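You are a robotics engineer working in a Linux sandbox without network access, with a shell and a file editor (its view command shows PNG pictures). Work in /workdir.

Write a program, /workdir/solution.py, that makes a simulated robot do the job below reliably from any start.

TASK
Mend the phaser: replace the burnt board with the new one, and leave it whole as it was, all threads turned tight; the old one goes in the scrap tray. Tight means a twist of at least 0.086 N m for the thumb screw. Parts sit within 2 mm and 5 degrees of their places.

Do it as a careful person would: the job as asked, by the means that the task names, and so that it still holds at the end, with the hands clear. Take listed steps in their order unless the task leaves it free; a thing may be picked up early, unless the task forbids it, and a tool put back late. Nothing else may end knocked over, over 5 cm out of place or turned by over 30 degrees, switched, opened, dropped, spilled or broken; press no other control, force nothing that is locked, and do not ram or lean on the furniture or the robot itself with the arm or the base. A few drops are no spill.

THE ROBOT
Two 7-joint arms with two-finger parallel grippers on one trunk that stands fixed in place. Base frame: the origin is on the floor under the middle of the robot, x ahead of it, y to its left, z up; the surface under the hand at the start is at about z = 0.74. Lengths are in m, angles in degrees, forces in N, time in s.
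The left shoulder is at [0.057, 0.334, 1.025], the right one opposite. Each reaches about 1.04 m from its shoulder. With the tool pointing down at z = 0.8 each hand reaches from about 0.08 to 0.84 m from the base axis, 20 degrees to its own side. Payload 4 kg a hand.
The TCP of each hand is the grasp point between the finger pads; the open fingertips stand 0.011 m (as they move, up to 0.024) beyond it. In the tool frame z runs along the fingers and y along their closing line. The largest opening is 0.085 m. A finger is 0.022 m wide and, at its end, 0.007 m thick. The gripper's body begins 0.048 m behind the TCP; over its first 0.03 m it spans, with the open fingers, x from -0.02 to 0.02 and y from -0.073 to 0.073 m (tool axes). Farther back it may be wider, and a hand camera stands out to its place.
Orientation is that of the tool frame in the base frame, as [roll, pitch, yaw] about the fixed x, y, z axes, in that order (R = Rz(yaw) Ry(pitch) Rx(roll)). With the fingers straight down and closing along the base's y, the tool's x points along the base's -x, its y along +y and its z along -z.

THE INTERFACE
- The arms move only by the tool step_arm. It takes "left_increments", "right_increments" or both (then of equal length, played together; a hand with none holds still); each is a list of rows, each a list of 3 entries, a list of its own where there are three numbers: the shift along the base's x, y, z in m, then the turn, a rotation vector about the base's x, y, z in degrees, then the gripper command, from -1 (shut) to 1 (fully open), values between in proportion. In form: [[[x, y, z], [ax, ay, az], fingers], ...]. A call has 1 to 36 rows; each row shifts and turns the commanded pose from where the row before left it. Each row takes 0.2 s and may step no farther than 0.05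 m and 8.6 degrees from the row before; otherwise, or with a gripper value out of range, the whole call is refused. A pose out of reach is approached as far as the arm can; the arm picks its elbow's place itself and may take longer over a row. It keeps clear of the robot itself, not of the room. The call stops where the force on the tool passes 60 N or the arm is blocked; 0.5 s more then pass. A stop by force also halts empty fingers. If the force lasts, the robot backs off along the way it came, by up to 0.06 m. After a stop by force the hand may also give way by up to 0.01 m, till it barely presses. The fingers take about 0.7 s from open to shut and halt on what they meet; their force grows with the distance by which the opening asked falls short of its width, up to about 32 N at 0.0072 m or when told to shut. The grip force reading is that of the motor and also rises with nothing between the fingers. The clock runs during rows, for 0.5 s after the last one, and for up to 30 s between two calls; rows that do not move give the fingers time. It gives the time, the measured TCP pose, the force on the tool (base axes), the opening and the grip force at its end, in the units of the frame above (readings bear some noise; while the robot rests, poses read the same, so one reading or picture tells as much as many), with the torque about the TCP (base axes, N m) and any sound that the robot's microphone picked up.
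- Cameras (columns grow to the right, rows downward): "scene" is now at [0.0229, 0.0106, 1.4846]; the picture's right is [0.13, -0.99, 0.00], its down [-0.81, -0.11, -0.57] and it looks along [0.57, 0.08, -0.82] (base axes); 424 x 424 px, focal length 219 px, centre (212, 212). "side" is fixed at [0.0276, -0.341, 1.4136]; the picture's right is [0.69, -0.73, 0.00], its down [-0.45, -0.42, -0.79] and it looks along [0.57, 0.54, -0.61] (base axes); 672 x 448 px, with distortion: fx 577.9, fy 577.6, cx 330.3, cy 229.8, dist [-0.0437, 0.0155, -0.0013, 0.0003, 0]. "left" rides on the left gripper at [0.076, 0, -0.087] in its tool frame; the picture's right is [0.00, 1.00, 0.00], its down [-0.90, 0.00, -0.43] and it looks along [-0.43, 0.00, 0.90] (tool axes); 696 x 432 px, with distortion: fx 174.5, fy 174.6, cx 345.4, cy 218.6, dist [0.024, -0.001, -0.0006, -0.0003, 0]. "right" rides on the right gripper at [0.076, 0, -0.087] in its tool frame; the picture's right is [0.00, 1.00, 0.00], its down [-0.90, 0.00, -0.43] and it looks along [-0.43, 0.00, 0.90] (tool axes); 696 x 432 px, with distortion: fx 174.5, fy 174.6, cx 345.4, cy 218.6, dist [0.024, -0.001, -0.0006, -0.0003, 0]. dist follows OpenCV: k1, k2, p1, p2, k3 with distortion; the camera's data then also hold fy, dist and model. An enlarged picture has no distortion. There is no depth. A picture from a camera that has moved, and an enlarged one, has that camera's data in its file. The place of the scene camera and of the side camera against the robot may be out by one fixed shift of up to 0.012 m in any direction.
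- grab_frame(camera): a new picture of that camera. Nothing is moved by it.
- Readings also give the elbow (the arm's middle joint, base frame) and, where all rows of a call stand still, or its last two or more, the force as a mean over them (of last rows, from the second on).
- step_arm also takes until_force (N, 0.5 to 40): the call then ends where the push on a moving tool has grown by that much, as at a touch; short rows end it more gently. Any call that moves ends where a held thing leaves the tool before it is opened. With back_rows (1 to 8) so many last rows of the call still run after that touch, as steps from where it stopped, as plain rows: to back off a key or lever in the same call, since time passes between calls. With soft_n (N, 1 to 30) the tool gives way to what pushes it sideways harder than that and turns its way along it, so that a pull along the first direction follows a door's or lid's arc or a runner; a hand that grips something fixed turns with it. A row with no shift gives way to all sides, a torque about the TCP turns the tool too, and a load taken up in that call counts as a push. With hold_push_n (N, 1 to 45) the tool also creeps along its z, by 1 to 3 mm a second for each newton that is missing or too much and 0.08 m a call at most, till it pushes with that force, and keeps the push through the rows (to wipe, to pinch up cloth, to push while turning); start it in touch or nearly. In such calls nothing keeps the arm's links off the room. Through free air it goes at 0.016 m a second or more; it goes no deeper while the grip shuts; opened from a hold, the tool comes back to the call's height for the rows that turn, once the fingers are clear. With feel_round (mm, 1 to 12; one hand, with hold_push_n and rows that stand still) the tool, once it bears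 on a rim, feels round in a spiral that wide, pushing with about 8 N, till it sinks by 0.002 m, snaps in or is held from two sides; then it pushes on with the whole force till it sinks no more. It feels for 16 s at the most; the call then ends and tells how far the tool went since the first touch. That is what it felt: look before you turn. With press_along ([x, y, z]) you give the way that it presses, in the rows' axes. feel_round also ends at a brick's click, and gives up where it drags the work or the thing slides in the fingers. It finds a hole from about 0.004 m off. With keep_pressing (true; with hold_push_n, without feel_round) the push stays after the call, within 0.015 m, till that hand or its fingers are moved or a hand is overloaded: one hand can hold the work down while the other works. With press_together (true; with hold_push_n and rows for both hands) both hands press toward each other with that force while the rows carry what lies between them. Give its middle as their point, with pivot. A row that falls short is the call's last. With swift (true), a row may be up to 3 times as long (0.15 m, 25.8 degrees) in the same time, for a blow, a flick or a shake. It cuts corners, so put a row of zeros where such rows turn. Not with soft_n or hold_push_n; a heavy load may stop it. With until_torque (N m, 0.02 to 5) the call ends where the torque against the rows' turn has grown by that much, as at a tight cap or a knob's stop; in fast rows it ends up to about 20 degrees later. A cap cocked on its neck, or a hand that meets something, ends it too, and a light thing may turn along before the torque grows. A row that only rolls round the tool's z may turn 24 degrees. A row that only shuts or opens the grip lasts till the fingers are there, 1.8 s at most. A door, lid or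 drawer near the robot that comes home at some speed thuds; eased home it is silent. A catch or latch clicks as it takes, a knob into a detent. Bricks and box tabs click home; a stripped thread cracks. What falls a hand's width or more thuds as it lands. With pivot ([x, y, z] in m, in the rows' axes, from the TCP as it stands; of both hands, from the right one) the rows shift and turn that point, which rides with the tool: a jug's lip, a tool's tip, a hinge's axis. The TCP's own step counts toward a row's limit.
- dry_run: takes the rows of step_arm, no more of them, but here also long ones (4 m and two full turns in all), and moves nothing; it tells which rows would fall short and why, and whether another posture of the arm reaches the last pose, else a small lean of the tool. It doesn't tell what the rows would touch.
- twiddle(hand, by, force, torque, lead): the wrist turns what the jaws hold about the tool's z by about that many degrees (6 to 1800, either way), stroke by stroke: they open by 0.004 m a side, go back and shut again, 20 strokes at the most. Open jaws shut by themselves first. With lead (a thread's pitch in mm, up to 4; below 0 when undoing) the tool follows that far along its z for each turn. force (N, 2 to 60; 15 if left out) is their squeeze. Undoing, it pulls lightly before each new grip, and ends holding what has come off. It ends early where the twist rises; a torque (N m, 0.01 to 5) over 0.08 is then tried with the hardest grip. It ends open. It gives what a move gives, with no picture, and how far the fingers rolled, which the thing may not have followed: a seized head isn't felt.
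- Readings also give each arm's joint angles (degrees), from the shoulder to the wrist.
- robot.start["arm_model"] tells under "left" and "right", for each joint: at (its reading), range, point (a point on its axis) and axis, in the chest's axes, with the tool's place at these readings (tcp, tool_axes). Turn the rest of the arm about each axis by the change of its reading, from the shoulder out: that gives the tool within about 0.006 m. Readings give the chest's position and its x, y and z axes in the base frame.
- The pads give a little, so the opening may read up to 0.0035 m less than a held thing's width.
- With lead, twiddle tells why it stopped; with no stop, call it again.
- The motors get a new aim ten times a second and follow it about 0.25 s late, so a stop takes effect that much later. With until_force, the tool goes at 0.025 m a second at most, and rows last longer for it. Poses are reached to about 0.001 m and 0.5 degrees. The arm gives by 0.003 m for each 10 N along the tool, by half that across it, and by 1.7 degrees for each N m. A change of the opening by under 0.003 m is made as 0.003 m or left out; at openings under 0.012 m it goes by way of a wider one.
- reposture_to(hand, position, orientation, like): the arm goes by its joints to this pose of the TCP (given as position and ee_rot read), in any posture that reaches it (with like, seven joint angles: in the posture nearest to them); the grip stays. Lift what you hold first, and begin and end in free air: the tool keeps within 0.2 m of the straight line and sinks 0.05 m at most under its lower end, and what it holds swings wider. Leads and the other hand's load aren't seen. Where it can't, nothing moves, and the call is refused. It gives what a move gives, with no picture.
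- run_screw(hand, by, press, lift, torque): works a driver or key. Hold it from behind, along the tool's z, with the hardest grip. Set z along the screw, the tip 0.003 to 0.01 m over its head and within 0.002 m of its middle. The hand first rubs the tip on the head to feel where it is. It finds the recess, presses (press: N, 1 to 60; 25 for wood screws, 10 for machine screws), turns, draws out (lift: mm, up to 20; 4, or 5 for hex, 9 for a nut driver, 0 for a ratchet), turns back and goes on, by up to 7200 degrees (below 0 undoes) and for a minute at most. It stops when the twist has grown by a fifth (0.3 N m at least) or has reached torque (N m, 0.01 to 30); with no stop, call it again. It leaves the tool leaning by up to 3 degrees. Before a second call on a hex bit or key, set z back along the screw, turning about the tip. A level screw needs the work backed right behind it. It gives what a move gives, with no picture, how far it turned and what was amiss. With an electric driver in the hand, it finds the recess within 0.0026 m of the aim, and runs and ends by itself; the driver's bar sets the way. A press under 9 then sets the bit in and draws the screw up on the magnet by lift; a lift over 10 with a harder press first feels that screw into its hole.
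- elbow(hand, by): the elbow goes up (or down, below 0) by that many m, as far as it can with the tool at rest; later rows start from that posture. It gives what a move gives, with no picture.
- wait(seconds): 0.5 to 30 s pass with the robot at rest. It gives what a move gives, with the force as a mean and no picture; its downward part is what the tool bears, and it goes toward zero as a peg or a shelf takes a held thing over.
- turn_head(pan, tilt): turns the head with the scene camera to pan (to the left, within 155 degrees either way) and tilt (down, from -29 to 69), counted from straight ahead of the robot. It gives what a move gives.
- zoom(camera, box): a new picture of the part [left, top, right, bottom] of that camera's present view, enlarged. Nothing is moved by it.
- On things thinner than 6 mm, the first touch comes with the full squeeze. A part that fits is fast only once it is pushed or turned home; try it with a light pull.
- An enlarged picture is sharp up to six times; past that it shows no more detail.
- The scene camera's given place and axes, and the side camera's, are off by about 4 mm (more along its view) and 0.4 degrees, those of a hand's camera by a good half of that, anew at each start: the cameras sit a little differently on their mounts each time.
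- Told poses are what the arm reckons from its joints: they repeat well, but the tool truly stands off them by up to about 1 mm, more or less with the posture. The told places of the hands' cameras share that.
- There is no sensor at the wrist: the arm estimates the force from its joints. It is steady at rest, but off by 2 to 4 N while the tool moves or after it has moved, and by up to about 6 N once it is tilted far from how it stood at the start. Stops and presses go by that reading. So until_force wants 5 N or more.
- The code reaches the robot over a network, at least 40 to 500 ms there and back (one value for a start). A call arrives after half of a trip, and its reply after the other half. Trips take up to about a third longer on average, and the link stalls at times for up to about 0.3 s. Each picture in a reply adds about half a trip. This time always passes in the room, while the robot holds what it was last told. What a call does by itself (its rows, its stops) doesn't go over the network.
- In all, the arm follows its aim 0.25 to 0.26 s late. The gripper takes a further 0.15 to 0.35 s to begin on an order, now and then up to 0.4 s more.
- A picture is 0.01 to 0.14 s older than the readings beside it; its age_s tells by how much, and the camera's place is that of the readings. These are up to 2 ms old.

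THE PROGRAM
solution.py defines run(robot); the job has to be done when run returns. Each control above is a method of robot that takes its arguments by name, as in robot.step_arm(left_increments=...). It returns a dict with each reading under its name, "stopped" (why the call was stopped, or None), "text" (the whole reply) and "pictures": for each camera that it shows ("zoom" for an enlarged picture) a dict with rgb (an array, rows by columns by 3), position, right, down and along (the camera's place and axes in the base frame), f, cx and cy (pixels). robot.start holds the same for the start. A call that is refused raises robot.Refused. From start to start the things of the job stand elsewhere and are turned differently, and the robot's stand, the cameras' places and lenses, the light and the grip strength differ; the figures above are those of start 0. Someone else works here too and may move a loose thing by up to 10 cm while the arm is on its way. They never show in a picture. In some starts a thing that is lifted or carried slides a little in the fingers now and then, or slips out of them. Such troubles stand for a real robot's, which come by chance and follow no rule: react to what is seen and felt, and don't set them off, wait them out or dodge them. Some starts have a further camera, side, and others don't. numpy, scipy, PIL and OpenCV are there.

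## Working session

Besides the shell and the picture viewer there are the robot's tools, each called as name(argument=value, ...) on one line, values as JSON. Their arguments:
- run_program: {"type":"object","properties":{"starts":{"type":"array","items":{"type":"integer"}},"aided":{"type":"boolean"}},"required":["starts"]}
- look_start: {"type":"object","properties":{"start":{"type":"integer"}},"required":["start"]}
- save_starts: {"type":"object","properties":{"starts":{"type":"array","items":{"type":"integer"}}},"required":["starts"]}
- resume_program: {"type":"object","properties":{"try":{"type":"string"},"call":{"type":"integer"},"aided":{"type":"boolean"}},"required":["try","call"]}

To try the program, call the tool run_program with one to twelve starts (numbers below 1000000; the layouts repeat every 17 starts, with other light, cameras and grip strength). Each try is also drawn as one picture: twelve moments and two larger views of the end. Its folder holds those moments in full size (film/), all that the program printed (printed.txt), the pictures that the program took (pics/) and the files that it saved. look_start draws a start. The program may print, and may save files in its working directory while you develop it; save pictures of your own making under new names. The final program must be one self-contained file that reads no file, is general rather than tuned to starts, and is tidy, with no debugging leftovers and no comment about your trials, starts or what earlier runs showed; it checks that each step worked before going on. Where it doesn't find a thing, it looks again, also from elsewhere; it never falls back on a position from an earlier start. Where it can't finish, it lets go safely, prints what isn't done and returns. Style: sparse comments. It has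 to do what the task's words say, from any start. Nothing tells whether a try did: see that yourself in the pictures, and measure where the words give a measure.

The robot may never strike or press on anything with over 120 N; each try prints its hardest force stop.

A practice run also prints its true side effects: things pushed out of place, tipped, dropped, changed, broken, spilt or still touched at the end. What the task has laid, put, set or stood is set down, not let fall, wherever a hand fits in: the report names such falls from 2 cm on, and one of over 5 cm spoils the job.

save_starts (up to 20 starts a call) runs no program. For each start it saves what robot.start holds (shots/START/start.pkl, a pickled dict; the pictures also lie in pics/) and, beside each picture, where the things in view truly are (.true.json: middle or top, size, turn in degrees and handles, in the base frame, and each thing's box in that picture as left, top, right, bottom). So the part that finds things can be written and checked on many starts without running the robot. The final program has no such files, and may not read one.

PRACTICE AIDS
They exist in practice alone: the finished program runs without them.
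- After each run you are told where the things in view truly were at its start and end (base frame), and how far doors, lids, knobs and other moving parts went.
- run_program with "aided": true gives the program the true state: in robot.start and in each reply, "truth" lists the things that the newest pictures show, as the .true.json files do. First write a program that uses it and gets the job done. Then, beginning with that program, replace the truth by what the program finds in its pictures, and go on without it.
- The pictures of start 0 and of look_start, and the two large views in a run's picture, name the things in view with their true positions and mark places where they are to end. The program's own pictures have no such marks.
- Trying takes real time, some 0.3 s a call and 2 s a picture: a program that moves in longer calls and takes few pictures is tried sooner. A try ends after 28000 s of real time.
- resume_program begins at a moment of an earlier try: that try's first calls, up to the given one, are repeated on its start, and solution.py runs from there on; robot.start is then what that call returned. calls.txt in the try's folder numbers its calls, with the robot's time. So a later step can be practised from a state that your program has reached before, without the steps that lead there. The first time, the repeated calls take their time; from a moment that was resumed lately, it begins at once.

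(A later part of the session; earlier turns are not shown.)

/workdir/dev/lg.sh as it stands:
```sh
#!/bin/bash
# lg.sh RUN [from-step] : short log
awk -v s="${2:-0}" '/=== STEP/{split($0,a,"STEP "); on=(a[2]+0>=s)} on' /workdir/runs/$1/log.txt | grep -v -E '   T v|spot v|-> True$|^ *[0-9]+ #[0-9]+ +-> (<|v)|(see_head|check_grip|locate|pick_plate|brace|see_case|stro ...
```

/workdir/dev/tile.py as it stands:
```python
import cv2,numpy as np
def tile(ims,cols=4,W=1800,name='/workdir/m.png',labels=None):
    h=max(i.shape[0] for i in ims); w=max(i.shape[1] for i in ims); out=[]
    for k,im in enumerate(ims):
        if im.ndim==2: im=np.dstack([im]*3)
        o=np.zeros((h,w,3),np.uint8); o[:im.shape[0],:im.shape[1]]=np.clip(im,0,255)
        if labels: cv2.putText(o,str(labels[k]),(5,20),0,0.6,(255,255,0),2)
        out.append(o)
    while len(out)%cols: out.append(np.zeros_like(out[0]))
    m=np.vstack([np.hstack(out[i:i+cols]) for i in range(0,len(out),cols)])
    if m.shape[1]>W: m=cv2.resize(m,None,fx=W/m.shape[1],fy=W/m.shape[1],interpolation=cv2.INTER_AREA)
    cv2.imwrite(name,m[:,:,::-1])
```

run_program(starts=[35,37,38,39,41,42,43,44,47,48,49,18], aided=true)

```text
start 35: the program ran to its end; ended at 829 s after 327 calls; force stops 0; side effects: none; picture: runs/025_start35/film.png
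truly, at the start (base frame, m): back plate middle [0.65, -0.06, 0.813], turned -90.0 degrees; new board middle [0.7, 0.105, 0.752], turned -19.0 degrees; thumb screw middle [0.65, -0.007, 0.813], turned -90.0 degrees; thumb screw middle [0.65, -0.112, 0.813], turned -90.0 degrees; scrap top [0.712, -0.243, 0.744], turned -90.0 degrees; phaser pedal middle [0.65, -0.06, 0.783], turned -90.0 degrees; screw block middle [0.605, -0.23, 0.749], turned -90.0 degrees; pole piece middle [0.632, -0.346, 0.759], turned -90.0 degrees; bone top nut middle [0.615, 0.351, 0.753], turned 0.0 degrees; pole piece middle [0.632, -0.378, 0.759], turned -90.0 degrees; pole piece middle [0.668, -0.346, 0.759], turned -90.0 degrees; pole piece middle [0.632, -0.41, 0.759], turned -90.0 degrees; pole piece middle [0.668, -0.378, 0.759], turned -90.0 degrees
truly, at the end (base frame, m): back plate middle [0.649, -0.06, 0.813], turned -90.0 degrees; new board middle [0.65, -0.046, 0.792], turned -90.0 degrees; thumb screw middle [0.649, -0.007, 0.813], turned 59.0 degrees; thumb screw middle [0.65, -0.112, 0.813], turned 44.0 degrees; burnt board middle [0.699, -0.242, 0.756], turned -90.0 degrees; scrap top [0.712, -0.243, 0.744], turned -90.0 degrees; ukulele neck middle [0.51, 0.548, 0.767], turned -90.0 degrees; neck stand middle [0.51, 0.532, 0.748], turned -90.0 degrees; bush nut middle [0.595, 0.399, 0.752], turned -39.0 degrees; bush nut middle [0.595, 0.441, 0.752], turned -56.0 degrees; bone top nut middle [0.615, 0.351, 0.753], turned 0.0 degrees; pole piece middle [0.632, -0.346, 0.759], turned -90.0 degrees; pole piece middle [0.632, -0.378, 0.759], turned -90.0 degrees; bush nut middle [0.595, 0.483, 0.752], turned -73.0 degrees; bush washer middle [0.633, 0.399, 0.757],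 turned -90.0 degrees; fittings board middle [0.615, 0.435, 0.748], turned -90.0 degrees
ran through at 829 s

start 37: the program ran to its end; ended at 869 s after 336 calls; force stops 0; side effects: none; picture: runs/025_start37/film.png
truly, at the start (base frame, m): back plate middle [0.6, -0.01, 0.813], turned -90.0 degrees; new board middle [0.663, 0.225, 0.752], turned -143.0 degrees; thumb screw middle [0.6, 0.043, 0.813], turned -90.0 degrees; thumb screw middle [0.6, -0.062, 0.813], turned -90.0 degrees; scrap top [0.662, -0.193, 0.744], turned -90.0 degrees; phaser pedal middle [0.6, -0.01, 0.783], turned -90.0 degrees; pole piece middle [0.582, -0.296, 0.759], turned -90.0 degrees; pole piece middle [0.582, -0.328, 0.759], turned -90.0 degrees; screw block middle [0.555, -0.18, 0.749], turned -90.0 degrees; pole piece middle [0.618, -0.296, 0.759], turned -90.0 degrees; pole piece middle [0.582, -0.36, 0.759], turned -90.0 degrees; bone top nut middle [0.565, 0.401, 0.753], turned 0.0 degrees; pole piece middle [0.618, -0.328, 0.759], turned -90.0 degrees; pole piece middle [0.582, -0.392, 0.759], turned -90.0 degrees; pole block middle [0.6, -0.344, 0.748], turned -90.0 degrees; pole piece middle [0.618, -0.36, 0.759], turned -90.0 degrees
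truly, at the end (base frame, m): back plate middle [0.6, -0.01, 0.813], turned -90.0 degrees; new board middle [0.6, 0.005, 0.792], turned -90.0 degrees; thumb screw middle [0.599, 0.043, 0.813], turned 47.0 degrees; thumb screw middle [0.6, -0.062, 0.813], turned 41.0 degrees; burnt board middle [0.65, -0.193, 0.756], turned -90.0 degrees; scrap top [0.662, -0.193, 0.744], turned -90.0 degrees; bush nut middle [0.545, 0.449, 0.752], turned -39.0 degrees; bone top nut middle [0.565, 0.401, 0.753], turned 0.0 degrees; pole piece middle [0.582, -0.36, 0.759], turned -90.0 degrees; pole piece middle [0.582, -0.392, 0.759], turned -90.0 degrees; pole piece middle [0.582, -0.328, 0.759], turned -90.0 degrees; pole piece middle [0.582, -0.296, 0.759], turned -90.0 degrees; bush nut middle [0.545, 0.491, 0.752], turned -56.0 degrees; ukulele neck middle [0.46, 0.598, 0.767], turned -90.0 degrees; bush washer middle [0.583, 0.449, 0.757], turned -90.0 degrees; pole block middle [0.6, -0.344, 0.748], turned -90.0 degrees
ran through at 869 s

start 38: the program ran to its end; ended at 549 s after 198 calls; force stops 0; side effects: none; picture: runs/025_start38/film.png
truly, at the start (base frame, m): back plate middle [0.7, -0.06, 0.813], turned -90.0 degrees; new board middle [0.589, 0.098, 0.752], turned 140.0 degrees; thumb screw middle [0.7, -0.007, 0.813], turned -90.0 degrees; thumb screw middle [0.7, -0.112, 0.813], turned -90.0 degrees; scrap top [0.762, -0.243, 0.744], turned -90.0 degrees; bone top nut middle [0.665, 0.351, 0.753], turned 0.0 degrees; bush nut middle [0.645, 0.399, 0.752], turned -39.0 degrees; screw block middle [0.655, -0.23, 0.749], turned -90.0 degrees; bush washer middle [0.683, 0.399, 0.757], turned -90.0 degrees; pole piece middle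 [0.682, -0.346, 0.759], turned -90.0 degrees; bush nut middle [0.645, 0.441, 0.752], turned -56.0 degrees; pole piece middle [0.682, -0.378, 0.759], turned -90.0 degrees; fittings board middle [0.665, 0.435, 0.748], turned -90.0 degrees; pole piece middle [0.682, -0.41, 0.759], turned -90.0 degrees; bush washer middle [0.683, 0.441, 0.757], turned -90.0 degrees; pole piece middle [0.718, -0.346, 0.759], turned -90.0 degrees
truly, at the end (base frame, m): back plate middle [0.546, -0.06, 0.748], turned -90.0 degrees; new board middle [0.709, -0.046, 0.797], turned -91.0 degrees; thumb screw middle [0.657, -0.207, 0.759], turned 100.0 degrees; thumb screw middle [0.657, -0.251, 0.759], turned 93.0 degrees; burnt board middle [0.743, -0.241, 0.756], turned -95.0 degrees; scrap top [0.762, -0.243, 0.744], turned -90.0 degrees; ukulele neck middle [0.56, 0.548, 0.767], turned -90.0 degrees; neck stand middle [0.56, 0.532, 0.748], turned -90.0 degrees; bush nut middle [0.645, 0.399, 0.752], turned -39.0 degrees; bush nut middle [0.645, 0.441, 0.752], turned -56.0 degrees; bone top nut middle [0.665, 0.351, 0.753], turned 0.0 degrees; bush nut middle [0.645, 0.483, 0.752], turned -73.0 degrees; pole piece middle [0.682, -0.346, 0.759], turned -90.0 degrees; pole piece middle [0.682, -0.378, 0.759], turned -90.0 degrees; pole piece middle [0.682, -0.41, 0.759], turned -90.0 degrees; bush washer middle [0.683, 0.399, 0.757], turned -90.0 degrees
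Stopped: the new board doesn't go home. Not done: fitting the new board, putting the plate on, tightening the left screw, tightening the right screw.
ran through at 549 s

start 39: the program ran to its end; ended at 823 s after 297 calls; force stops 0; side effects: none; picture: runs/025_start39/film.png
truly, at the start (base frame, m): back plate middle [0.55, -0.01, 0.813], turned -90.0 degrees; new board middle [0.44, 0.178, 0.752], turned -11.0 degrees; thumb screw middle [0.55, 0.043, 0.813], turned -90.0 degrees; thumb screw middle [0.55, -0.062, 0.813], turned -90.0 degrees; scrap top [0.612, -0.193, 0.744], turned -90.0 degrees; pole piece middle [0.532, -0.296, 0.759], turned -90.0 degrees; bone top nut middle [0.515, 0.401, 0.753], turned 0.0 degrees; pole piece middle [0.568, -0.296, 0.759], turned -90.0 degrees; pole piece middle [0.532, -0.328, 0.759], turned -90.0 degrees; screw block middle [0.505, -0.18, 0.749], turned -90.0 degrees; pole piece middle [0.568, -0.328, 0.759], turned -90.0 degrees; pole piece middle [0.532, -0.36, 0.759], turned -90.0 degrees; pole piece middle [0.568, -0.36, 0.759], turned -90.0 degrees; pole block middle [0.55, -0.344, 0.748], turned -90.0 degrees; bush washer middle [0.533, 0.449, 0.757], turned -90.0 degrees; bush nut middle [0.495, 0.449, 0.752], turned -39.0 degrees
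truly, at the end (base frame, m): back plate middle [0.55, -0.01, 0.813], turned -89.0 degrees; new board middle [0.55, 0.005, 0.792], turned -90.0 degrees; thumb screw middle [0.549, 0.043, 0.813], turned 62.0 degrees; thumb screw middle [0.55, -0.062, 0.813], turned 43.0 degrees; burnt board middle [0.606, -0.192, 0.756], turned -90.0 degrees; scrap top [0.612, -0.193, 0.744], turned -90.0 degrees; bone top nut middle [0.515, 0.401, 0.753], turned 0.0 degrees; pole piece middle [0.532, -0.36, 0.759], turned -90.0 degrees; bush nut middle [0.495, 0.449, 0.752], turned -39.0 degrees; pole piece middle [0.532, -0.392, 0.759], turned -90.0 degrees; pole piece middle [0.532, -0.328, 0.759], turned -90.0 degrees; pole piece middle [0.532, -0.296, 0.759], turned -90.0 degrees; bush washer middle [0.533, 0.449, 0.757], turned -90.0 degrees; bush nut middle [0.495, 0.491, 0.752], turned -56.0 degrees; pole piece middle [0.568, -0.36, 0.759], turned -90.0 degrees; pole block middle [0.55, -0.344, 0.748], turned -90.0 degrees
ran through at 823 s

start 41: the program ran to its end; ended at 845 s after 289 calls; force stops 0; side effects: none; picture: runs/025_start41/film.png
truly, at the start (base frame, m): back plate middle [0.55, -0.01, 0.813], turned -90.0 degrees; new board middle [0.391, 0.035, 0.752], turned 162.0 degrees; thumb screw middle [0.55, 0.043, 0.813], turned -90.0 degrees; thumb screw middle [0.55, -0.063, 0.813], turned -90.0 degrees; scrap top [0.612, -0.193, 0.744], turned -90.0 degrees; screw block middle [0.505, -0.18, 0.749], turned -90.0 degrees; pole piece middle [0.532, -0.296, 0.759], turned -90.0 degrees; pole piece middle [0.568, -0.296, 0.759], turned -90.0 degrees; scrap tray middle [0.612, -0.193, 0.751], turned -90.0 degrees; pole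 piece middle [0.532, -0.328, 0.759], turned -90.0 degrees; phaser pedal middle [0.55, -0.01, 0.783], turned -90.0 degrees; pole piece middle [0.568, -0.328, 0.759], turned -90.0 degrees; pole piece middle [0.532, -0.36, 0.759], turned -90.0 degrees; pole block middle [0.55, -0.344, 0.748], turned -90.0 degrees; pole piece middle [0.568, -0.36, 0.759], turned -90.0 degrees; pole piece middle [0.532, -0.392, 0.759], turned -90.0 degrees
truly, at the end (base frame, m): back plate middle [0.55, -0.01, 0.813], turned -90.0 degrees; new board middle [0.55, 0.004, 0.792], turned -90.0 degrees; thumb screw middle [0.549, 0.042, 0.813], turned 55.0 degrees; thumb screw middle [0.55, -0.063, 0.813], turned 47.0 degrees; burnt board middle [0.596, -0.192, 0.756], turned -90.0 degrees; scrap top [0.612, -0.193, 0.744], turned -90.0 degrees; bone top nut middle [0.515, 0.401, 0.753], turned 0.0 degrees; pole piece middle [0.532, -0.36, 0.759], turned -90.0 degrees; bush nut middle [0.495, 0.449, 0.752], turned -39.0 degrees; pole piece middle [0.532, -0.328, 0.759], turned -90.0 degrees; pole piece middle [0.532, -0.392, 0.759], turned -90.0 degrees; pole piece middle [0.532, -0.296, 0.759], turned -90.0 degrees; bush washer middle [0.533, 0.449, 0.757], turned -90.0 degrees; bush nut middle [0.495, 0.491, 0.752], turned -56.0 degrees; pole piece middle [0.568, -0.36, 0.759], turned -90.0 degrees; pole block middle [0.55, -0.344, 0.748], turned -90.0 degrees
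ran through at 845 s

start 42: the program ran to its end; ended at 838 s after 292 calls; force stops 0; side effects: none; picture: runs/025_start42/film.png
truly, at the start (base frame, m): back plate middle [0.55, -0.11, 0.813], turned -90.0 degrees; new board middle [0.425, -0.056, 0.752], turned 94.0 degrees; thumb screw middle [0.55, -0.057, 0.813], turned -90.0 degrees; thumb screw middle [0.55, -0.162, 0.813], turned -90.0 degrees; scrap top [0.612, -0.293, 0.744], turned -90.0 degrees; bone top nut middle [0.515, 0.301, 0.753], turned 0.0 degrees; phaser pedal middle [0.55, -0.11, 0.783], turned -90.0 degrees; pole piece middle [0.532, -0.396, 0.759], turned -90.0 degrees; screw block middle [0.505, -0.28, 0.749], turned -90.0 degrees; pole piece middle [0.532, -0.428, 0.759], turned -90.0 degrees; bush nut middle [0.495, 0.349, 0.752], turned -39.0 degrees; pole piece middle [0.568, -0.396, 0.759], turned -90.0 degrees; bush washer middle [0.533, 0.349, 0.757], turned -90.0 degrees; pole piece middle [0.532, -0.46, 0.759], turned -90.0 degrees; pole piece middle [0.568, -0.428, 0.759], turned -90.0 degrees; pole piece middle [0.568, -0.46, 0.759], turned -90.0 degrees
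truly, at the end (base frame, m): back plate middle [0.55, -0.11, 0.813], turned -90.0 degrees; new board middle [0.55, -0.096, 0.792], turned -89.0 degrees; thumb screw middle [0.55, -0.058, 0.813], turned 58.0 degrees; thumb screw middle [0.551, -0.163, 0.813], turned 58.0 degrees; burnt board middle [0.598, -0.293, 0.756], turned -90.0 degrees; scrap top [0.612, -0.293, 0.744], turned -90.0 degrees; ukulele neck middle [0.41, 0.498, 0.767], turned -90.0 degrees; bush nut middle [0.495, 0.349, 0.752], turned -39.0 degrees; bush nut middle [0.495, 0.391, 0.752], turned -56.0 degrees; neck stand middle [0.41, 0.482, 0.748], turned -90.0 degrees; bush nut middle [0.495, 0.433, 0.752], turned -73.0 degrees; pole piece middle [0.532, -0.396, 0.759], turned -90.0 degrees; bone top nut middle [0.515, 0.301, 0.753], turned 0.0 degrees; bush washer middle [0.533, 0.349, 0.757], turned -90.0 degrees; bush washer middle [0.533, 0.391, 0.757], turned -90.0 degrees; screw block middle [0.505, -0.281, 0.749], turned -90.0 degrees
ran through at 838 s

start 43: the program ran to its end; ended at 441 s after 142 calls; force stops 0; side effects: fp case was pushed out of place; picture: runs/025_start43/film.png
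truly, at the start (base frame, m): back plate middle [0.7, -0.11, 0.813], turned -90.0 degrees; new board middle [0.602, 0.044, 0.752], turned 147.0 degrees; thumb screw middle [0.7, -0.057, 0.813], turned -90.0 degrees; thumb screw middle [0.7, -0.162, 0.813], turned -90.0 degrees; scrap top [0.762, -0.293, 0.744], turned -90.0 degrees; screw block middle [0.655, -0.28, 0.749], turned -90.0 degrees; phaser pedal middle [0.7, -0.11, 0.783], turned -90.0 degrees; pole piece middle [0.682, -0.396, 0.759], turned -90.0 degrees; bone top nut middle [0.665, 0.301, 0.753], turned 0.0 degrees; pole piece middle [0.682, -0.428, 0.759], turned -90.0 degrees; pole piece middle [0.718, -0.396, 0.759], turned -90.0 degrees; pole piece middle [0.682, -0.46, 0.759], turned -90.0 degrees; bush nut middle [0.645, 0.349, 0.752], turned -39.0 degrees; pole piece middle [0.718, -0.428, 0.759], turned -90.0 degrees; pole block middle [0.7, -0.444, 0.748], turned -90.0 degrees; bush washer middle [0.683, 0.349, 0.757], turned -90.0 degrees
truly, at the end (base frame, m): back plate middle [0.546, -0.112, 0.748], turned -90.0 degrees; new board middle [0.602, 0.044, 0.752], turned 147.0 degrees; thumb screw middle [0.653, -0.258, 0.759], turned 94.0 degrees; thumb screw middle [0.653, -0.302, 0.759], turned 69.0 degrees; burnt board middle [0.749, -0.287, 0.781], turned -90.0 degrees; scrap top [0.762, -0.293, 0.744], turned -90.0 degrees; ukulele neck middle [0.56, 0.498, 0.767], turned -90.0 degrees; neck stand middle [0.56, 0.482, 0.748], turned -90.0 degrees; bush nut middle [0.645, 0.349, 0.752], turned -39.0 degrees; bush nut middle [0.645, 0.391, 0.752], turned -56.0 degrees; bush nut middle [0.645, 0.433, 0.752], turned -73.0 degrees; bush nut middle [0.645, 0.475, 0.752], turned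 -90.0 degrees; bone top nut middle [0.665, 0.301, 0.753], turned 0.0 degrees; screw block middle [0.654, -0.28, 0.749], turned -91.0 degrees; fittings board middle [0.665, 0.385, 0.748], turned -90.0 degrees; bush washer middle [0.683, 0.349, 0.757], turned -90.0 degrees
Stopped: the scrap tray can't be made out. Not done: scrapping the burnt board, fitting the new board, putting the plate on, tightening the left screw, tightening the right screw.
ran through at 441 s

start 44: the program ran to its end; ended at 910 s after 304 calls; force stops 0; side effects: none; picture: runs/025_start44/film.png
truly, at the start (base frame, m): back plate middle [0.7, -0.06, 0.813], turned -90.0 degrees; new board middle [0.716, 0.142, 0.752], turned -166.0 degrees; thumb screw middle [0.7, -0.007, 0.813], turned -90.0 degrees; thumb screw middle [0.7, -0.113, 0.813], turned -90.0 degrees; scrap top [0.762, -0.243, 0.744], turned -90.0 degrees; screw block middle [0.655, -0.23, 0.749], turned -90.0 degrees
truly, at the end (base frame, m): back plate middle [0.7, -0.061, 0.813], turned -89.0 degrees; new board middle [0.7, -0.046, 0.792], turned -89.0 degrees; thumb screw middle [0.7, -0.008, 0.813], turned 73.0 degrees; thumb screw middle [0.701, -0.113, 0.813], turned 37.0 degrees; burnt board middle [0.752, -0.243, 0.756], turned -90.0 degrees; scrap top [0.762, -0.243, 0.744], turned -90.0 degrees; ukulele neck middle [0.56, 0.548, 0.767], turned -90.0 degrees; neck stand middle [0.56, 0.532, 0.748], turned -90.0 degrees; bush nut middle [0.645, 0.399, 0.752], turned -39.0 degrees; bush nut middle [0.645, 0.441, 0.752], turned -56.0 degrees; bone top nut middle [0.665, 0.351, 0.753], turned 0.0 degrees; bush nut middle [0.645, 0.483, 0.752], turned -73.0 degrees; pole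 piece middle [0.682, -0.346, 0.759], turned -90.0 degrees; pole piece middle [0.682, -0.378, 0.759], turned -90.0 degrees; pole piece middle [0.682, -0.41, 0.759], turned -90.0 degrees; bush washer middle [0.683, 0.399, 0.757], turned -90.0 degrees
ran through at 909 s

start 47: the program ran to its end; ended at 817 s after 309 calls; force stops 0; side effects: none; picture: runs/025_start47/film.png
truly, at the start (base frame, m): back plate middle [0.65, 0.09, 0.813], turned -90.0 degrees; new board middle [0.506, 0.11, 0.752], turned -31.0 degrees; thumb screw middle [0.65, 0.143, 0.813], turned -90.0 degrees; thumb screw middle [0.65, 0.037, 0.813], turned -90.0 degrees; scrap top [0.712, -0.093, 0.744], turned -90.0 degrees; screw block middle [0.605, -0.08, 0.749], turned -90.0 degrees; pole piece middle [0.632, -0.196, 0.759], turned -90.0 degrees; pole piece middle [0.632, -0.228, 0.759], turned -90.0 degrees; phaser pedal middle [0.65, 0.09, 0.783], turned -90.0 degrees; pole piece middle [0.632, -0.26, 0.759], turned -90.0 degrees; pole piece middle [0.668, -0.196, 0.759], turned -90.0 degrees; pole piece middle [0.668, -0.228, 0.759], turned -90.0 degrees; pole block middle [0.65, -0.244, 0.748], turned -90.0 degrees; pole piece middle [0.632, -0.292, 0.759], turned -90.0 degrees; bone top nut middle [0.615, 0.501, 0.753], turned 0.0 degrees; pole piece middle [0.668, -0.26, 0.759], turned -90.0 degrees
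truly, at the end (base frame, m): back plate middle [0.649, 0.09, 0.813], turned -90.0 degrees; new board middle [0.65, 0.104, 0.792], turned -90.0 degrees; thumb screw middle [0.649, 0.143, 0.813], turned 127.0 degrees; thumb screw middle [0.65, 0.038, 0.813], turned 42.0 degrees; burnt board middle [0.703, -0.093, 0.756], turned -90.0 degrees; scrap top [0.712, -0.093, 0.744], turned -90.0 degrees; bone top nut middle [0.615, 0.501, 0.753], turned 0.0 degrees; pole piece middle [0.632, -0.228, 0.759], turned -90.0 degrees; bush nut middle [0.595, 0.549, 0.752], turned -39.0 degrees; pole piece middle [0.632, -0.196, 0.759], turned -90.0 degrees; pole block middle [0.65, -0.244, 0.748], turned -90.0 degrees; pole piece middle [0.668, -0.26, 0.759], turned -90.0 degrees; bush washer middle [0.633, 0.549, 0.757], turned -90.0 degrees; pole piece middle [0.668, -0.228, 0.759], turned -90.0 degrees; bush nut middle [0.595, 0.591, 0.752], turned -56.0 degrees
ran through at 817 s

start 48: the program ran to its end; ended at 784 s after 291 calls; force stops 0; side effects: none; picture: runs/025_start48/film.png
truly, at the start (base frame, m): back plate middle [0.6, -0.01, 0.813], turned -90.0 degrees; new board middle [0.578, 0.141, 0.752], turned 51.0 degrees; thumb screw middle [0.6, 0.043, 0.813], turned -90.0 degrees; thumb screw middle [0.6, -0.062, 0.813], turned -90.0 degrees; scrap top [0.662, -0.193, 0.744], turned -90.0 degrees; bone top nut middle [0.565, 0.401, 0.753], turned 0.0 degrees; screw block middle [0.555, -0.18, 0.749], turned -90.0 degrees; phaser pedal middle [0.6, -0.01, 0.783], turned -90.0 degrees; bush nut middle [0.545, 0.449, 0.752], turned -39.0 degrees; bush washer middle [0.583, 0.449, 0.757], turned -90.0 degrees; pole piece middle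 [0.582, -0.296, 0.759], turned -90.0 degrees; pole piece middle [0.582, -0.328, 0.759], turned -90.0 degrees; pole piece middle [0.618, -0.296, 0.759], turned -90.0 degrees; bush nut middle [0.545, 0.491, 0.752], turned -56.0 degrees; bush washer middle [0.583, 0.491, 0.757], turned -90.0 degrees; pole piece middle [0.582, -0.36, 0.759], turned -90.0 degrees
truly, at the end (base frame, m): back plate middle [0.6, -0.01, 0.813], turned -90.0 degrees; new board middle [0.6, 0.004, 0.792], turned -90.0 degrees; thumb screw middle [0.599, 0.043, 0.813], turned 48.0 degrees; thumb screw middle [0.6, -0.062, 0.813], turned 54.0 degrees; burnt board middle [0.657, -0.193, 0.756], turned -90.0 degrees; scrap top [0.662, -0.193, 0.744], turned -90.0 degrees; bush nut middle [0.545, 0.449, 0.752], turned -39.0 degrees; bone top nut middle [0.565, 0.401, 0.753], turned 0.0 degrees; pole piece middle [0.582, -0.36, 0.759], turned -90.0 degrees; pole piece middle [0.582, -0.328, 0.759], turned -90.0 degrees; pole piece middle [0.582, -0.392, 0.759], turned -90.0 degrees; pole piece middle [0.582, -0.296, 0.759], turned -90.0 degrees; bush nut middle [0.545, 0.491, 0.752], turned -56.0 degrees; ukulele neck middle [0.46, 0.598, 0.767], turned -90.0 degrees; bush washer middle [0.583, 0.449, 0.757], turned -90.0 degrees; pole block middle [0.6, -0.344, 0.748], turned -90.0 degrees
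ran through at 784 s

start 49: the program ran to its end; ended at 836 s after 295 calls; force stops 0; side effects: none; picture: runs/025_start49/film.png
truly, at the start (base frame, m): back plate middle [0.6, -0.01, 0.813], turned -90.0 degrees; new board middle [0.655, 0.186, 0.752], turned -120.0 degrees; thumb screw middle [0.6, 0.043, 0.813], turned -90.0 degrees; thumb screw middle [0.6, -0.062, 0.813], turned -90.0 degrees; scrap top [0.662, -0.193, 0.744], turned -90.0 degrees; screw block middle [0.555, -0.18, 0.749], turned -90.0 degrees; pole piece middle [0.582, -0.296, 0.759], turned -90.0 degrees; pole piece middle [0.582, -0.328, 0.759], turned -90.0 degrees; pole piece middle [0.618, -0.296, 0.759], turned -90.0 degrees; phaser pedal middle [0.6, -0.01, 0.783], turned -90.0 degrees; pole piece middle [0.582, -0.36, 0.759], turned -90.0 degrees; pole piece middle [0.618, -0.328, 0.759], turned -90.0 degrees; pole block middle [0.6, -0.344, 0.748], turned -90.0 degrees; pole piece middle [0.582, -0.392, 0.759], turned -90.0 degrees; pole piece middle [0.618, -0.36, 0.759], turned -90.0 degrees; scrap tray middle [0.662, -0.193, 0.751], turned -90.0 degrees
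truly, at the end (base frame, m): back plate middle [0.6, -0.01, 0.813], turned -90.0 degrees; new board middle [0.6, 0.004, 0.792], turned -90.0 degrees; thumb screw middle [0.599, 0.043, 0.813], turned 57.0 degrees; thumb screw middle [0.6, -0.062, 0.813], turned 48.0 degrees; burnt board middle [0.655, -0.192, 0.756], turned -90.0 degrees; scrap top [0.662, -0.193, 0.744], turned -90.0 degrees; bush nut middle [0.545, 0.449, 0.752], turned -39.0 degrees; bone top nut middle [0.565, 0.401, 0.753], turned 0.0 degrees; pole piece middle [0.582, -0.36, 0.759], turned -90.0 degrees; pole piece middle [0.582, -0.328, 0.759], turned -90.0 degrees; pole piece middle [0.582, -0.392, 0.759], turned -90.0 degrees; pole piece middle [0.582, -0.296, 0.759], turned -90.0 degrees; bush nut middle [0.545, 0.491, 0.752], turned -56.0 degrees; ukulele neck middle [0.46, 0.598, 0.767], turned -90.0 degrees; bush washer middle [0.583, 0.449, 0.757], turned -90.0 degrees; pole block middle [0.6, -0.344, 0.748], turned -90.0 degrees
ran through at 836 s

start 18: the program ran to its end; ended at 798 s after 299 calls; force stops 0; side effects: none; picture: runs/025_start18/film.png
truly, at the start (base frame, m): back plate middle [0.65, -0.06, 0.813], turned -90.0 degrees; new board middle [0.7, 0.105, 0.752], turned -19.0 degrees; thumb screw middle [0.65, -0.007, 0.813], turned -90.0 degrees; thumb screw middle [0.65, -0.112, 0.813], turned -90.0 degrees; scrap top [0.712, -0.243, 0.744], turned -90.0 degrees; screw block middle [0.605, -0.23, 0.749], turned -90.0 degrees; pole piece middle [0.632, -0.346, 0.759], turned -90.0 degrees; pole piece middle [0.632, -0.378, 0.759], turned -90.0 degrees; pole piece middle [0.668, -0.346, 0.759], turned -90.0 degrees; pole piece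 middle [0.632, -0.41, 0.759], turned -90.0 degrees; pole piece middle [0.668, -0.378, 0.759], turned -90.0 degrees; pole block middle [0.65, -0.394, 0.748], turned -90.0 degrees; pole piece middle [0.632, -0.442, 0.759], turned -90.0 degrees; phaser pedal middle [0.65, -0.06, 0.783], turned -90.0 degrees; pole piece middle [0.668, -0.41, 0.759], turned -90.0 degrees; scrap tray middle [0.712, -0.243, 0.751], turned -90.0 degrees
truly, at the end (base frame, m): back plate middle [0.65, -0.059, 0.813], turned -90.0 degrees; new board middle [0.65, -0.045, 0.792], turned -90.0 degrees; thumb screw middle [0.649, -0.007, 0.813], turned 60.0 degrees; thumb screw middle [0.65, -0.112, 0.813], turned 75.0 degrees; burnt board middle [0.695, -0.242, 0.756], turned -90.0 degrees; scrap top [0.712, -0.243, 0.744], turned -90.0 degrees; ukulele neck middle [0.51, 0.548, 0.767], turned -90.0 degrees; neck stand middle [0.51, 0.532, 0.748], turned -90.0 degrees; bush nut middle [0.595, 0.399, 0.752], turned -39.0 degrees; bush nut middle [0.595, 0.441, 0.752], turned -56.0 degrees; bone top nut middle [0.615, 0.351, 0.753], turned 0.0 degrees; pole piece middle [0.632, -0.346, 0.759], turned -90.0 degrees; pole piece middle [0.632, -0.378, 0.759], turned -90.0 degrees; bush nut middle [0.595, 0.483, 0.752], turned -73.0 degrees; pole piece middle [0.632, -0.41, 0.759], turned -90.0 degrees; bush washer middle [0.633, 0.399, 0.757], turned -90.0 degrees
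ran through at 798 s
```

```bash
cd /workdir && python dev/dg.py 025; grep -h "T v" runs/025_start*/log.txt | grep -o "new [0-9]* [-0-9]* 79[0-9] y[-0-9]* t[0-9]*" | awk '{print $4,$6}' | sort | uniq -c
```

```text
025_start18 probes -0.7 -0.8 0.4 -0.0 -0.1 | 
025_start35 probes -1.2 -0.8 0.3 -0.3 -0.4 | s5 thud; s5 LOST in fit_new_board (L new board <678.9 41.7 839.0 y41.4>); s5 retrieve; s5 again
025_start37 probes -0.2 -0.0 1.2 0.7 1.0 | s1 slid [-1.6, -0.1, 0.0, 0.0]; s2 slid [-1.9, -0.1, 0.0, 0.0]; s5 slid [1.6, 0.3, 0.0, -5.3]; s6 LOST in put_plate_on (R back plate <454.4 -5.7 788.2 y-0.2>); s6 retrieve; s6 again; s8 insert x3 True
025_start38 probes 4.9 4.7 4.9 4.0 4.9 4.1 | s1 slid [-2.0, 0.5, 0.0, 0.0]; s2 slid [-2.8, 0.4, 0.0, 0.0]; s5   540 #194  <run_path>.Stuck: the new board doesn't go home
025_start39 probes -0.5 -0.4 0.4 0.3 0.0 | s8 insert x2 True
025_start41 probes -1.0 -1.0 -0.1 -0.9 -0.7 | 
025_start42 probes -0.5 -0.4 0.4 -0.1 0.2 | s3 LOST in set_down (R back plate <429.1 -162.4 836.3 y0.1>); s3 retrieve; s3 again; s5 slid [1.2, -0.2, 0.0, 6.4]
025_start43 probes | s1 slid [1.8, -0.4, 0.0, 0.0]; s4   429 #137  <run_path>.Stuck: the scrap tray can't be made out
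025_start44 probes -0.6 -0.5 0.4 -0.4 -0.2 | 
025_start47 probes -0.7 -0.6 0.1 -0.3 -0.9 | s3 LOST in set_down (L back plate <648.5 259.9 819.1 y0.1>); s3 retrieve; s3 again; s5 slid [0.0, 0.3, 0.0, -6.5]
025_start48 probes -0.9 -0.6 -0.0 -0.2 -0.2 | 
025_start49 probes -0.6 -0.5 0.2 -0.5 -0.3 | s8 slid [0.1, -1.4, 0.0, 0.0]
    156 792 t0
```

```bash
cd /workdir && dev/lg.sh 025_start38 5 | cut -c1-165 | sed -n '2,20p'; echo; dev/lg.sh 025_start43 4 | cut -c1-200; grep "T v" runs/025_start43/log.txt | tail -5 | grep -o "burnt[^;]*\|phaser[^;]*" | tr '\n' ';'; echo; grep "T v" runs/025_start38/log.txt | tail -4 | grep -o "T v..\|new[^;]*" | tr '\n' ';'; ls runs/025_start43/film
```

```text
 439 #145 fit_new_board 
 442 #146 see_sockets R
 445 #148 fit v21 244 <700.0 -59.7 807.5 y-0.2> q0.63 from <700.3 -60.0 807.5 y-0.2>
 445 #148 fit v21 74 <699.9 -59.7 807.5 y-0.2> q0.74 from <700.0 -59.7 807.5 y-0.2>
 445 #148 pick_for R new board <700.1 -45.7 788.5 y-0.2>
 448 #150 fit v22 130 <588.7 98.0 748.5 y49.7> q0.82 from <588.8 98.0 748.5 y50.0>
 448 #150 pick R new board <588.7 98.0 748.5 y-130.3> -130.3 [0.0000 -0.0000]
 456 #154 * r uf8 [587.9 97.2 751.3] [-179.7, 0.0, 49.6] F [-0.4, -0.6, 0.8] w 0.0279 
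 456 #155 fit v23 130 <589.6 97.9 748.5 y-130.8> q0.57 from <588.7 98.0 748.5 y-130.3>
 462 #159 settled [ 0.3 0.5 -0.3] lean [ 0. -0.] yaw -130.3 J [54, 71, 50, 45, -48, 78, 30]
 470 #163 fit v24 130 <700.1 -45.7 823.2 y-1.1> q0.59 from <700.0 -45.7 823.2 y-0.2>
 470 #163 plug_in R <700.1 -45.7 788.5 y-0.2>
 474 #165 settled [-0. 0.2 -0.2] lean [0. 0.] yaw 0.6 J [32, 69, 35, 32, -32, 84, 166]
 476 #166 pressed [699.6 -45.4 798.2] aim [699.3 -45.8 795.3] F [-1.6, -1.5, 5.8]
 486 #168 * r uf27 [700.1 -45.3 792.4] [-179.8, 0.4, -179.3] F [-1.6, -0.9, 3.3] w 0.018 STOP
 488 #170 probe R [0.7001 -0.0457 0.8040] 32
 497 #173 * r uf32 [700.4 -45.4 809. ] [179.4, -0.1, -179.2] F [-0.7, -2.3, 3.6] w 0.0 STOP
 498 #174 -> 0.004916
 498 #174 probe R [0.7001 -0.0457 0.8040]

 383 #113 === STEP 4 scrapping the burnt board
 383 #113 scrap_burnt_board 
 385 #114 pull_burnt_board R
 387 #116 fit v16 244 <702.3 -110.5 807.5 y0.2> q0.80 from <701.9 -110.9 807.5 y0.0>
 387 #116 fit v16 130 <703.0 -96.5 788.5 y0.2> q0.56 from <702.3 -96.5 788.5 y0.2>
 387 #116 fit v16 130 <703.1 -124.5 788.5 y0.2> q0.35 from <702.4 -124.5 788.5 y0.2>
 387 #116 pick R burnt board <702.3 -96.5 788.5 y0.2> 0.202 [0.0000 -0.0000]
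 394 #119 * r uf8 [702. -96.7 791.5] [-180.0, 0.1, -179.8] F [0.8, 0.0, 1.1] w 0.0277 
 395 #120 settled [-0. 0.1 -0.1] lean [ 0. -0.] yaw 0.2 J [8, 70, -45, 40, 42, 80, 145]
 407 #124 * l uf6 [702.5 -50.5 804.1] [-179.7, -59.8, -90.1] F [0.9, 0.4, 4.3] w 0.0492 STOP
 429 #137 <run_path>.Stuck: the scrap tray can't be made out
 429 #137 withdraw 
 433 #138 * r uf6 [ 750.5 -287.4 781.4] [179.9, 0.1, -179.8] F [1.6, -0.4, -2.2] w 0.0182 STOP
burnt 700 -95 792 y0 t0;phaser 700 -109 783 y0 t0;burnt 749 -287 795 y0 t0;phaser 749 -301 784 y0 t8;burnt 749 -287 795 y0 t0;phaser 749 -301 784 y0 t8;burnt 749 -287 795 y0 t0;phaser 749 -301 784 y0 t8;burnt 749 -287 795 y0 t0;phaser 749 -301 784 y0 t8;
T v21;new 589 98 752 y230 t0;T v22;new 589 98 752 y230 t0;T v23;new 589 98 752 y230 t0;T v24;new 701 -46 827 y0 t1;00_0s.png
01_12s.png
02_40s.png
03_59s.png
04_91s.png
05_125s.png
06_178s.png
07_209s.png
08_262s.png
09_328s.png
10_397s.png
11_441s.png
```

View /workdir/runs/025_start43/film.png

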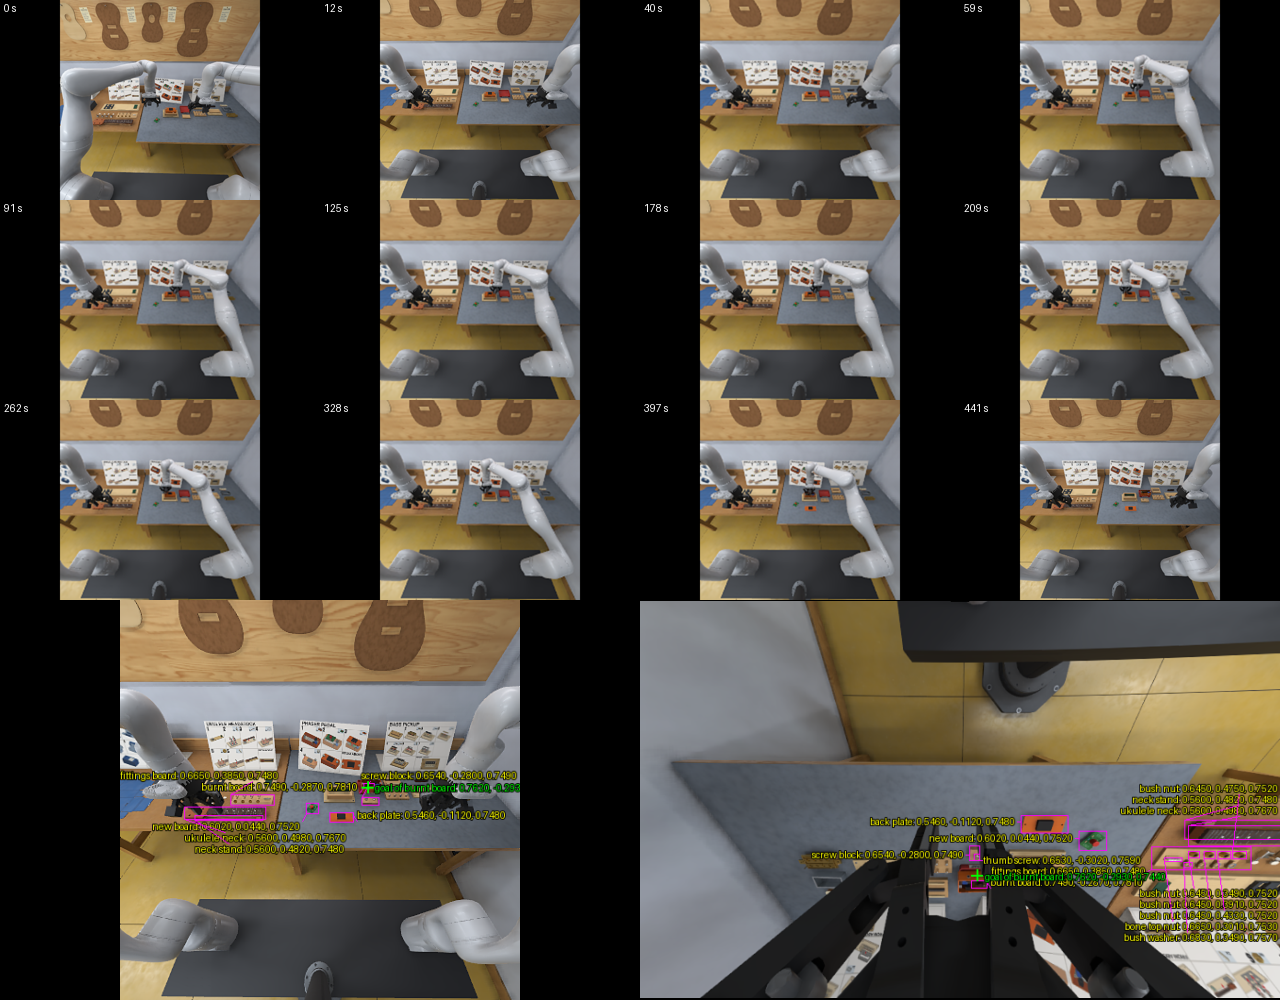

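```bash
cd /workdir && for d in runs/024_* runs/025_*; do echo -n "${d#runs/0} "; awk '/pull_burnt_board/{on=1} /set_down|withdraw/{on=0} on' $d/log.txt | grep '\* ' | tail -n +2 | sed -e 's/stopped in.*//' -e 's/.*\* //' -e "s/{[^}]*}//" -e 's/\[ *[0-9.]* *-*[0-9.]* *\([0-9.]*\) *\]/z\1/' -e 's/\[[^]]*\] F//' -e 's/w 0.0[0-9]*//' | tr '\n' '|' | tr -s ' '; echo; done; python dev/show.py c3 025_start43 16 17 025_start38 24; grep -h "T v" runs/02[45]_*/log.txt | grep -o "phaser [0-9]* [-0-9]* [0-9]* y[-0-9]* t[0-9]*" | awk '{print $4,$6}' | sort | uniq -c
```

```text
24_start17 l z804. [-1.1, -0.3, 2.6] |r z808. [0.0, -0.2, -1.7] heard: pop|
24_start18 
24_start19 l z804. [-0.4, -1.5, 2.4] |r z808.1 [-0.9, -1.4, -1.3] heard: pop|
24_start20 l z803.5 [-2.2, 0.4, 3.4] |r z808. [-1.4, -1.8, -0.8] heard: pop|
24_start21 l z804.8 [-2.0, -0.2, 4.8] |r z807.6 [0.6, 0.0, 0.5] heard: pop|
24_start23 l z803.7 [-0.2, 1.3, 3.0] |r z807.8 [-0.4, 2.6, -0.7] heard: pop|
24_start26 l z803.7 [-1.4, -0.3, 1.6] |r z808.5 [-1.3, -0.1, -0.8] heard: pop|
24_start27 l z805.5 [-2.3, -0.6, -1.9] |r z807.7 [0.2, -1.4, 0.1] heard: pop|
24_start28 l z805.1 [-1.2, 2.9, 1.7] |r z808.5 [0.6, 1.1, -0.5] heard: pop|
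24_start29 l z802.8 [2.7, 1.2, 2.7] |r z807.9 [0.2, -1.0, -0.6] heard: pop|
24_start30 l z804. [3.4, -1.4, 2.1] |r z808. [3.6, -1.8, -1.6] heard: pop|
24_start33 l z803.9 [-1.0, 3.1, -0.6] |r z808.3 [-0.6, 0.5, 0.1] heard: pop|
25_start18 l z804. [2.2, 2.6, 4.5] |r z807.9 [1.2, -0.8, -0.2] heard: pop|
25_start35 l z804.2 [0.1, -2.2, 3.4] |r z808.7 [1.2, -2.0, -2.4] heard: pop|
25_start37 l z805.4 [1.7, 2.5, -0.8] |r z808.5 [0.7, 0.0, -0.9] heard: pop|
25_start38 l z803.2 [0.3, 2.7, 1.5] |r z807.4 [-0.6, -0.6, -0.2] heard: pop|
25_start39 l z804.4 [1.4, 3.6, -2.5] |r z808. [-0.6, 0.6, -1.5] heard: pop|
25_start41 l z804. [-0.7, -0.1, 3.7] |r z808.1 [-2.0, -0.4, -1.3] heard: pop|
25_start42 l z804. [-0.2, -1.8, 4.4] |r z808.3 [0.4, 0.7, -0.5] heard: pop|
25_start43 l z804.1 [0.9, 0.4, 4.3] |
25_start44 l z804. [-1.1, 0.3, 2.1] |r z808.8 [1.4, -0.5, 0.2] heard: pop|
25_start47 l z804. [0.1, -0.5, 2.2] |r z808.3 [-0.9, -1.0, -1.4] heard: pop|
25_start48 l z803.9 [-1.7, -0.1, 2.9] |r z808.4 [-1.8, 1.6, -2.2] heard: pop|
25_start49 l z804.1 [-0.2, 0.4, 2.1] |r z808. [1.2, -1.1, -1.4] heard: pop|
    781 783 t0
      4 784 t8
```

View /workdir/m.png

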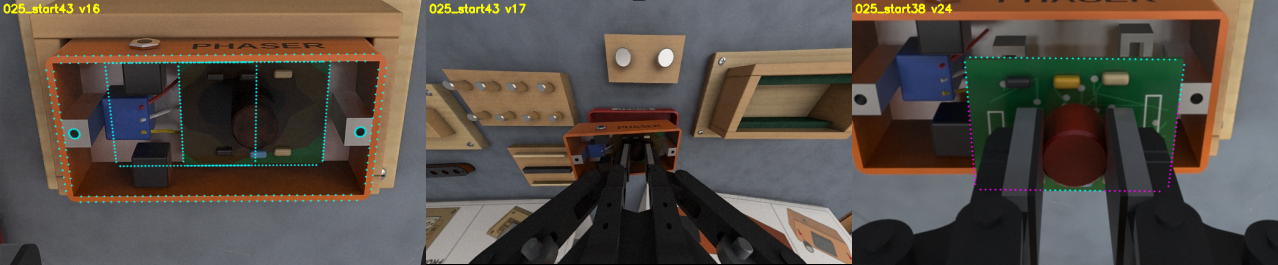

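```bash
cd /workdir && sed -n '164,170p' runs/025_start38/calls.txt | cut -c1-160; cat > solution.py <<'E'
import cv2, numpy as np
def run(robot):
    ims = []
    def look(r):
        z = robot.zoom(camera='right', box=[240, 170, 450, 300]); ims.append(cv2.resize(z['pictures']['zoom']['rgb'], (426, 264)))
        t = z['truth']['things'] if isinstance(z['truth'], dict) else z['truth']
        print(r['right_position'], r['right_wrist_force'], r.get('heard'), [(a['centre'], a['yaw'], a.get('tilt')) for a in t if a['name'] in ('new board', 'phaser pedal')])
    look(robot.wait(seconds=0.5))
    for k in range(5):
        r = robot.step_arm(right_increments=[[[0, 0, -0.002], [0, 0, 0], -1]] * 2); look(r)
    cv2.imwrite('sheet.png', np.vstack([np.hstack(ims[:3]), np.hstack(ims[3:])])[:, :, ::-1])
E
```

```text
164 472.4 s step_arm
165 473.7 s step_arm
166 475.9 s step_arm
167 481.8 s step_arm
168 485.7 s step_arm
169 487.2 s step_arm
170 488.4 s step_arm
```

resume_program(try="025_start38", call=167, aided=true)

```text
start 38: the program ran to its end; ended at 493 s after 12 calls; force stops 0; side effects: fp board is still touched; fp board does not stay where it was left; picture: runs/026_start38/film.png
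truly, at the start (base frame, m): back plate middle [0.7, -0.06, 0.813], turned -90.0 degrees; new board middle [0.589, 0.098, 0.752], turned 140.0 degrees; thumb screw middle [0.7, -0.007, 0.813], turned -90.0 degrees; thumb screw middle [0.7, -0.112, 0.813], turned -90.0 degrees; scrap top [0.762, -0.243, 0.744], turned -90.0 degrees; bone top nut middle [0.665, 0.351, 0.753], turned 0.0 degrees; bush nut middle [0.645, 0.399, 0.752], turned -39.0 degrees; screw block middle [0.655, -0.23, 0.749], turned -90.0 degrees; bush washer middle [0.683, 0.399, 0.757], turned -90.0 degrees; pole piece middle [0.682, -0.346, 0.759], turned -90.0 degrees; bush nut middle [0.645, 0.441, 0.752], turned -56.0 degrees; pole piece middle [0.682, -0.378, 0.759], turned -90.0 degrees; fittings board middle [0.665, 0.435, 0.748], turned -90.0 degrees; pole piece middle [0.682, -0.41, 0.759], turned -90.0 degrees; bush washer middle [0.683, 0.441, 0.757], turned -90.0 degrees; pole piece middle [0.718, -0.346, 0.759], turned -90.0 degrees
truly, at the end (base frame, m): back plate middle [0.546, -0.06, 0.748], turned -90.0 degrees; new board middle [0.702, -0.045, 0.797], turned -89.0 degrees; thumb screw middle [0.657, -0.207, 0.759], turned 100.0 degrees; thumb screw middle [0.657, -0.251, 0.759], turned 93.0 degrees; burnt board middle [0.743, -0.241, 0.756], turned -95.0 degrees; scrap top [0.762, -0.243, 0.744], turned -90.0 degrees; phaser pedal middle [0.701, -0.059, 0.783], turned -90.0 degrees; screw block middle [0.657, -0.23, 0.749], turned -90.0 degrees; scrap tray middle [0.762, -0.243, 0.751], turned -90.0 degrees; leaflet middle [0.962, -0.05, 0.873], turned -88.0 degrees; pole piece middle [0.718, -0.346, 0.759], turned -90.0 degrees; pole piece middle [0.682, -0.346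, 0.759], turned -90.0 degrees; pole piece middle [0.718, -0.378, 0.759], turned -90.0 degrees; pole piece middle [0.682, -0.378, 0.759], turned -90.0 degrees; pole block middle [0.7, -0.394, 0.748], turned -90.0 degrees; maple spacer middle [0.786, -0.398, 0.754], turned -90.0 degrees
[0.6995, -0.0456, 0.8216] [-1.3, -0.8, 5.1] None [([0.702, -0.045, 0.798], -89.0, 1), ([0.701, -0.06, 0.783], -90.0, 0)]
[0.6995, -0.0455, 0.8216] [-3.0, -1.3, 8.9] None [([0.702, -0.045, 0.798], -89.0, 1), ([0.701, -0.06, 0.783], -90.0, 0)]
[0.6995, -0.0454, 0.8215] [-5.1, -2.2, 14.0] None [([0.702, -0.045, 0.798], -90.0, 1), ([0.701, -0.06, 0.783], -90.0, 0)]
[0.6994, -0.0454, 0.8215] [-7.5, -3.3, 19.3] None [([0.702, -0.045, 0.797], -90.0, 1), ([0.701, -0.059, 0.783], -90.0, 0)]
[0.6995, -0.0454, 0.8213] [-9.5, -4.3, 24.2] None [([0.702, -0.045, 0.797], -89.0, 1), ([0.701, -0.059, 0.783], -90.0, 0)]
[0.7005, -0.0452, 0.8185] [-7.3, -3.8, 24.1] None [([0.702, -0.045, 0.797], -89.0, 2), ([0.701, -0.059, 0.783], -90.0, 0)]
```

View /workdir/runs/026_start38/sheet.png

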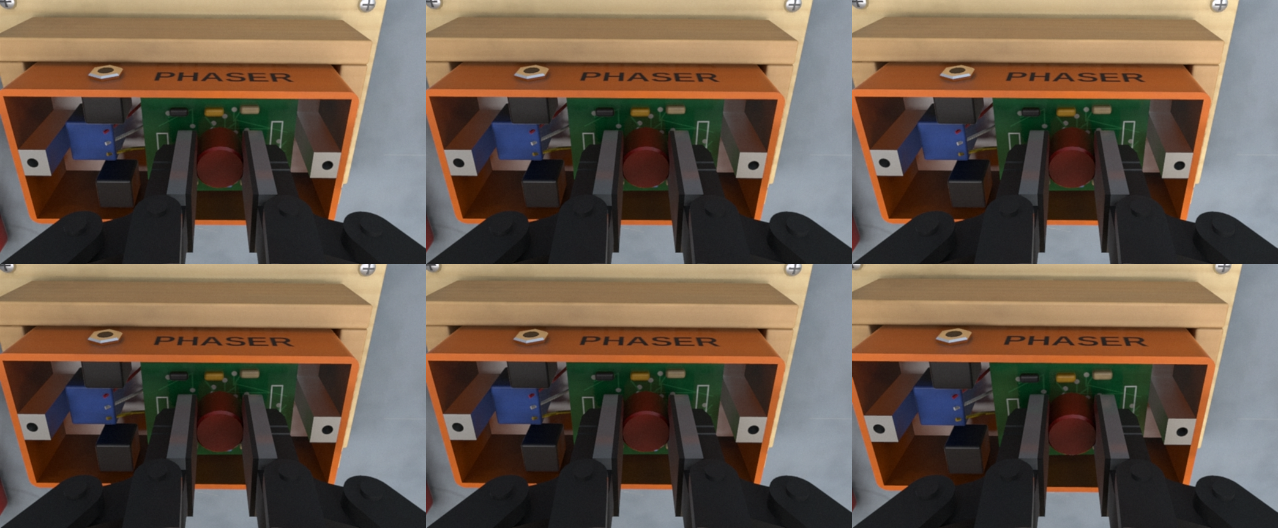

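```bash
cd /workdir && cat > solution.py <<'E'
import cv2, numpy as np
np.set_printoptions(precision=1, suppress=True)
def run(robot):
    def show(r, tag=''):
        print(tag, np.array(r['right_position']) * 1000, r['right_wrist_force'], r['right_moment'], [l for l in r['text'].split('\n') if 'heard' in l])
        return np.array(r['right_wrist_force'])
    F = show(robot.wait(seconds=0.5)); total = np.zeros(3)
    for k in range(9):
        d = np.array([F[0] * 0.0005, F[1] * 0.0005, -0.003 * (F[2] < 18)]); total += d
        F = show(robot.step_arm(right_increments=[[np.round(d / 2, 4).tolist(), [0, 0, 0], -1]] * 2), total * 1000)
E
```

```text
(no output)
```

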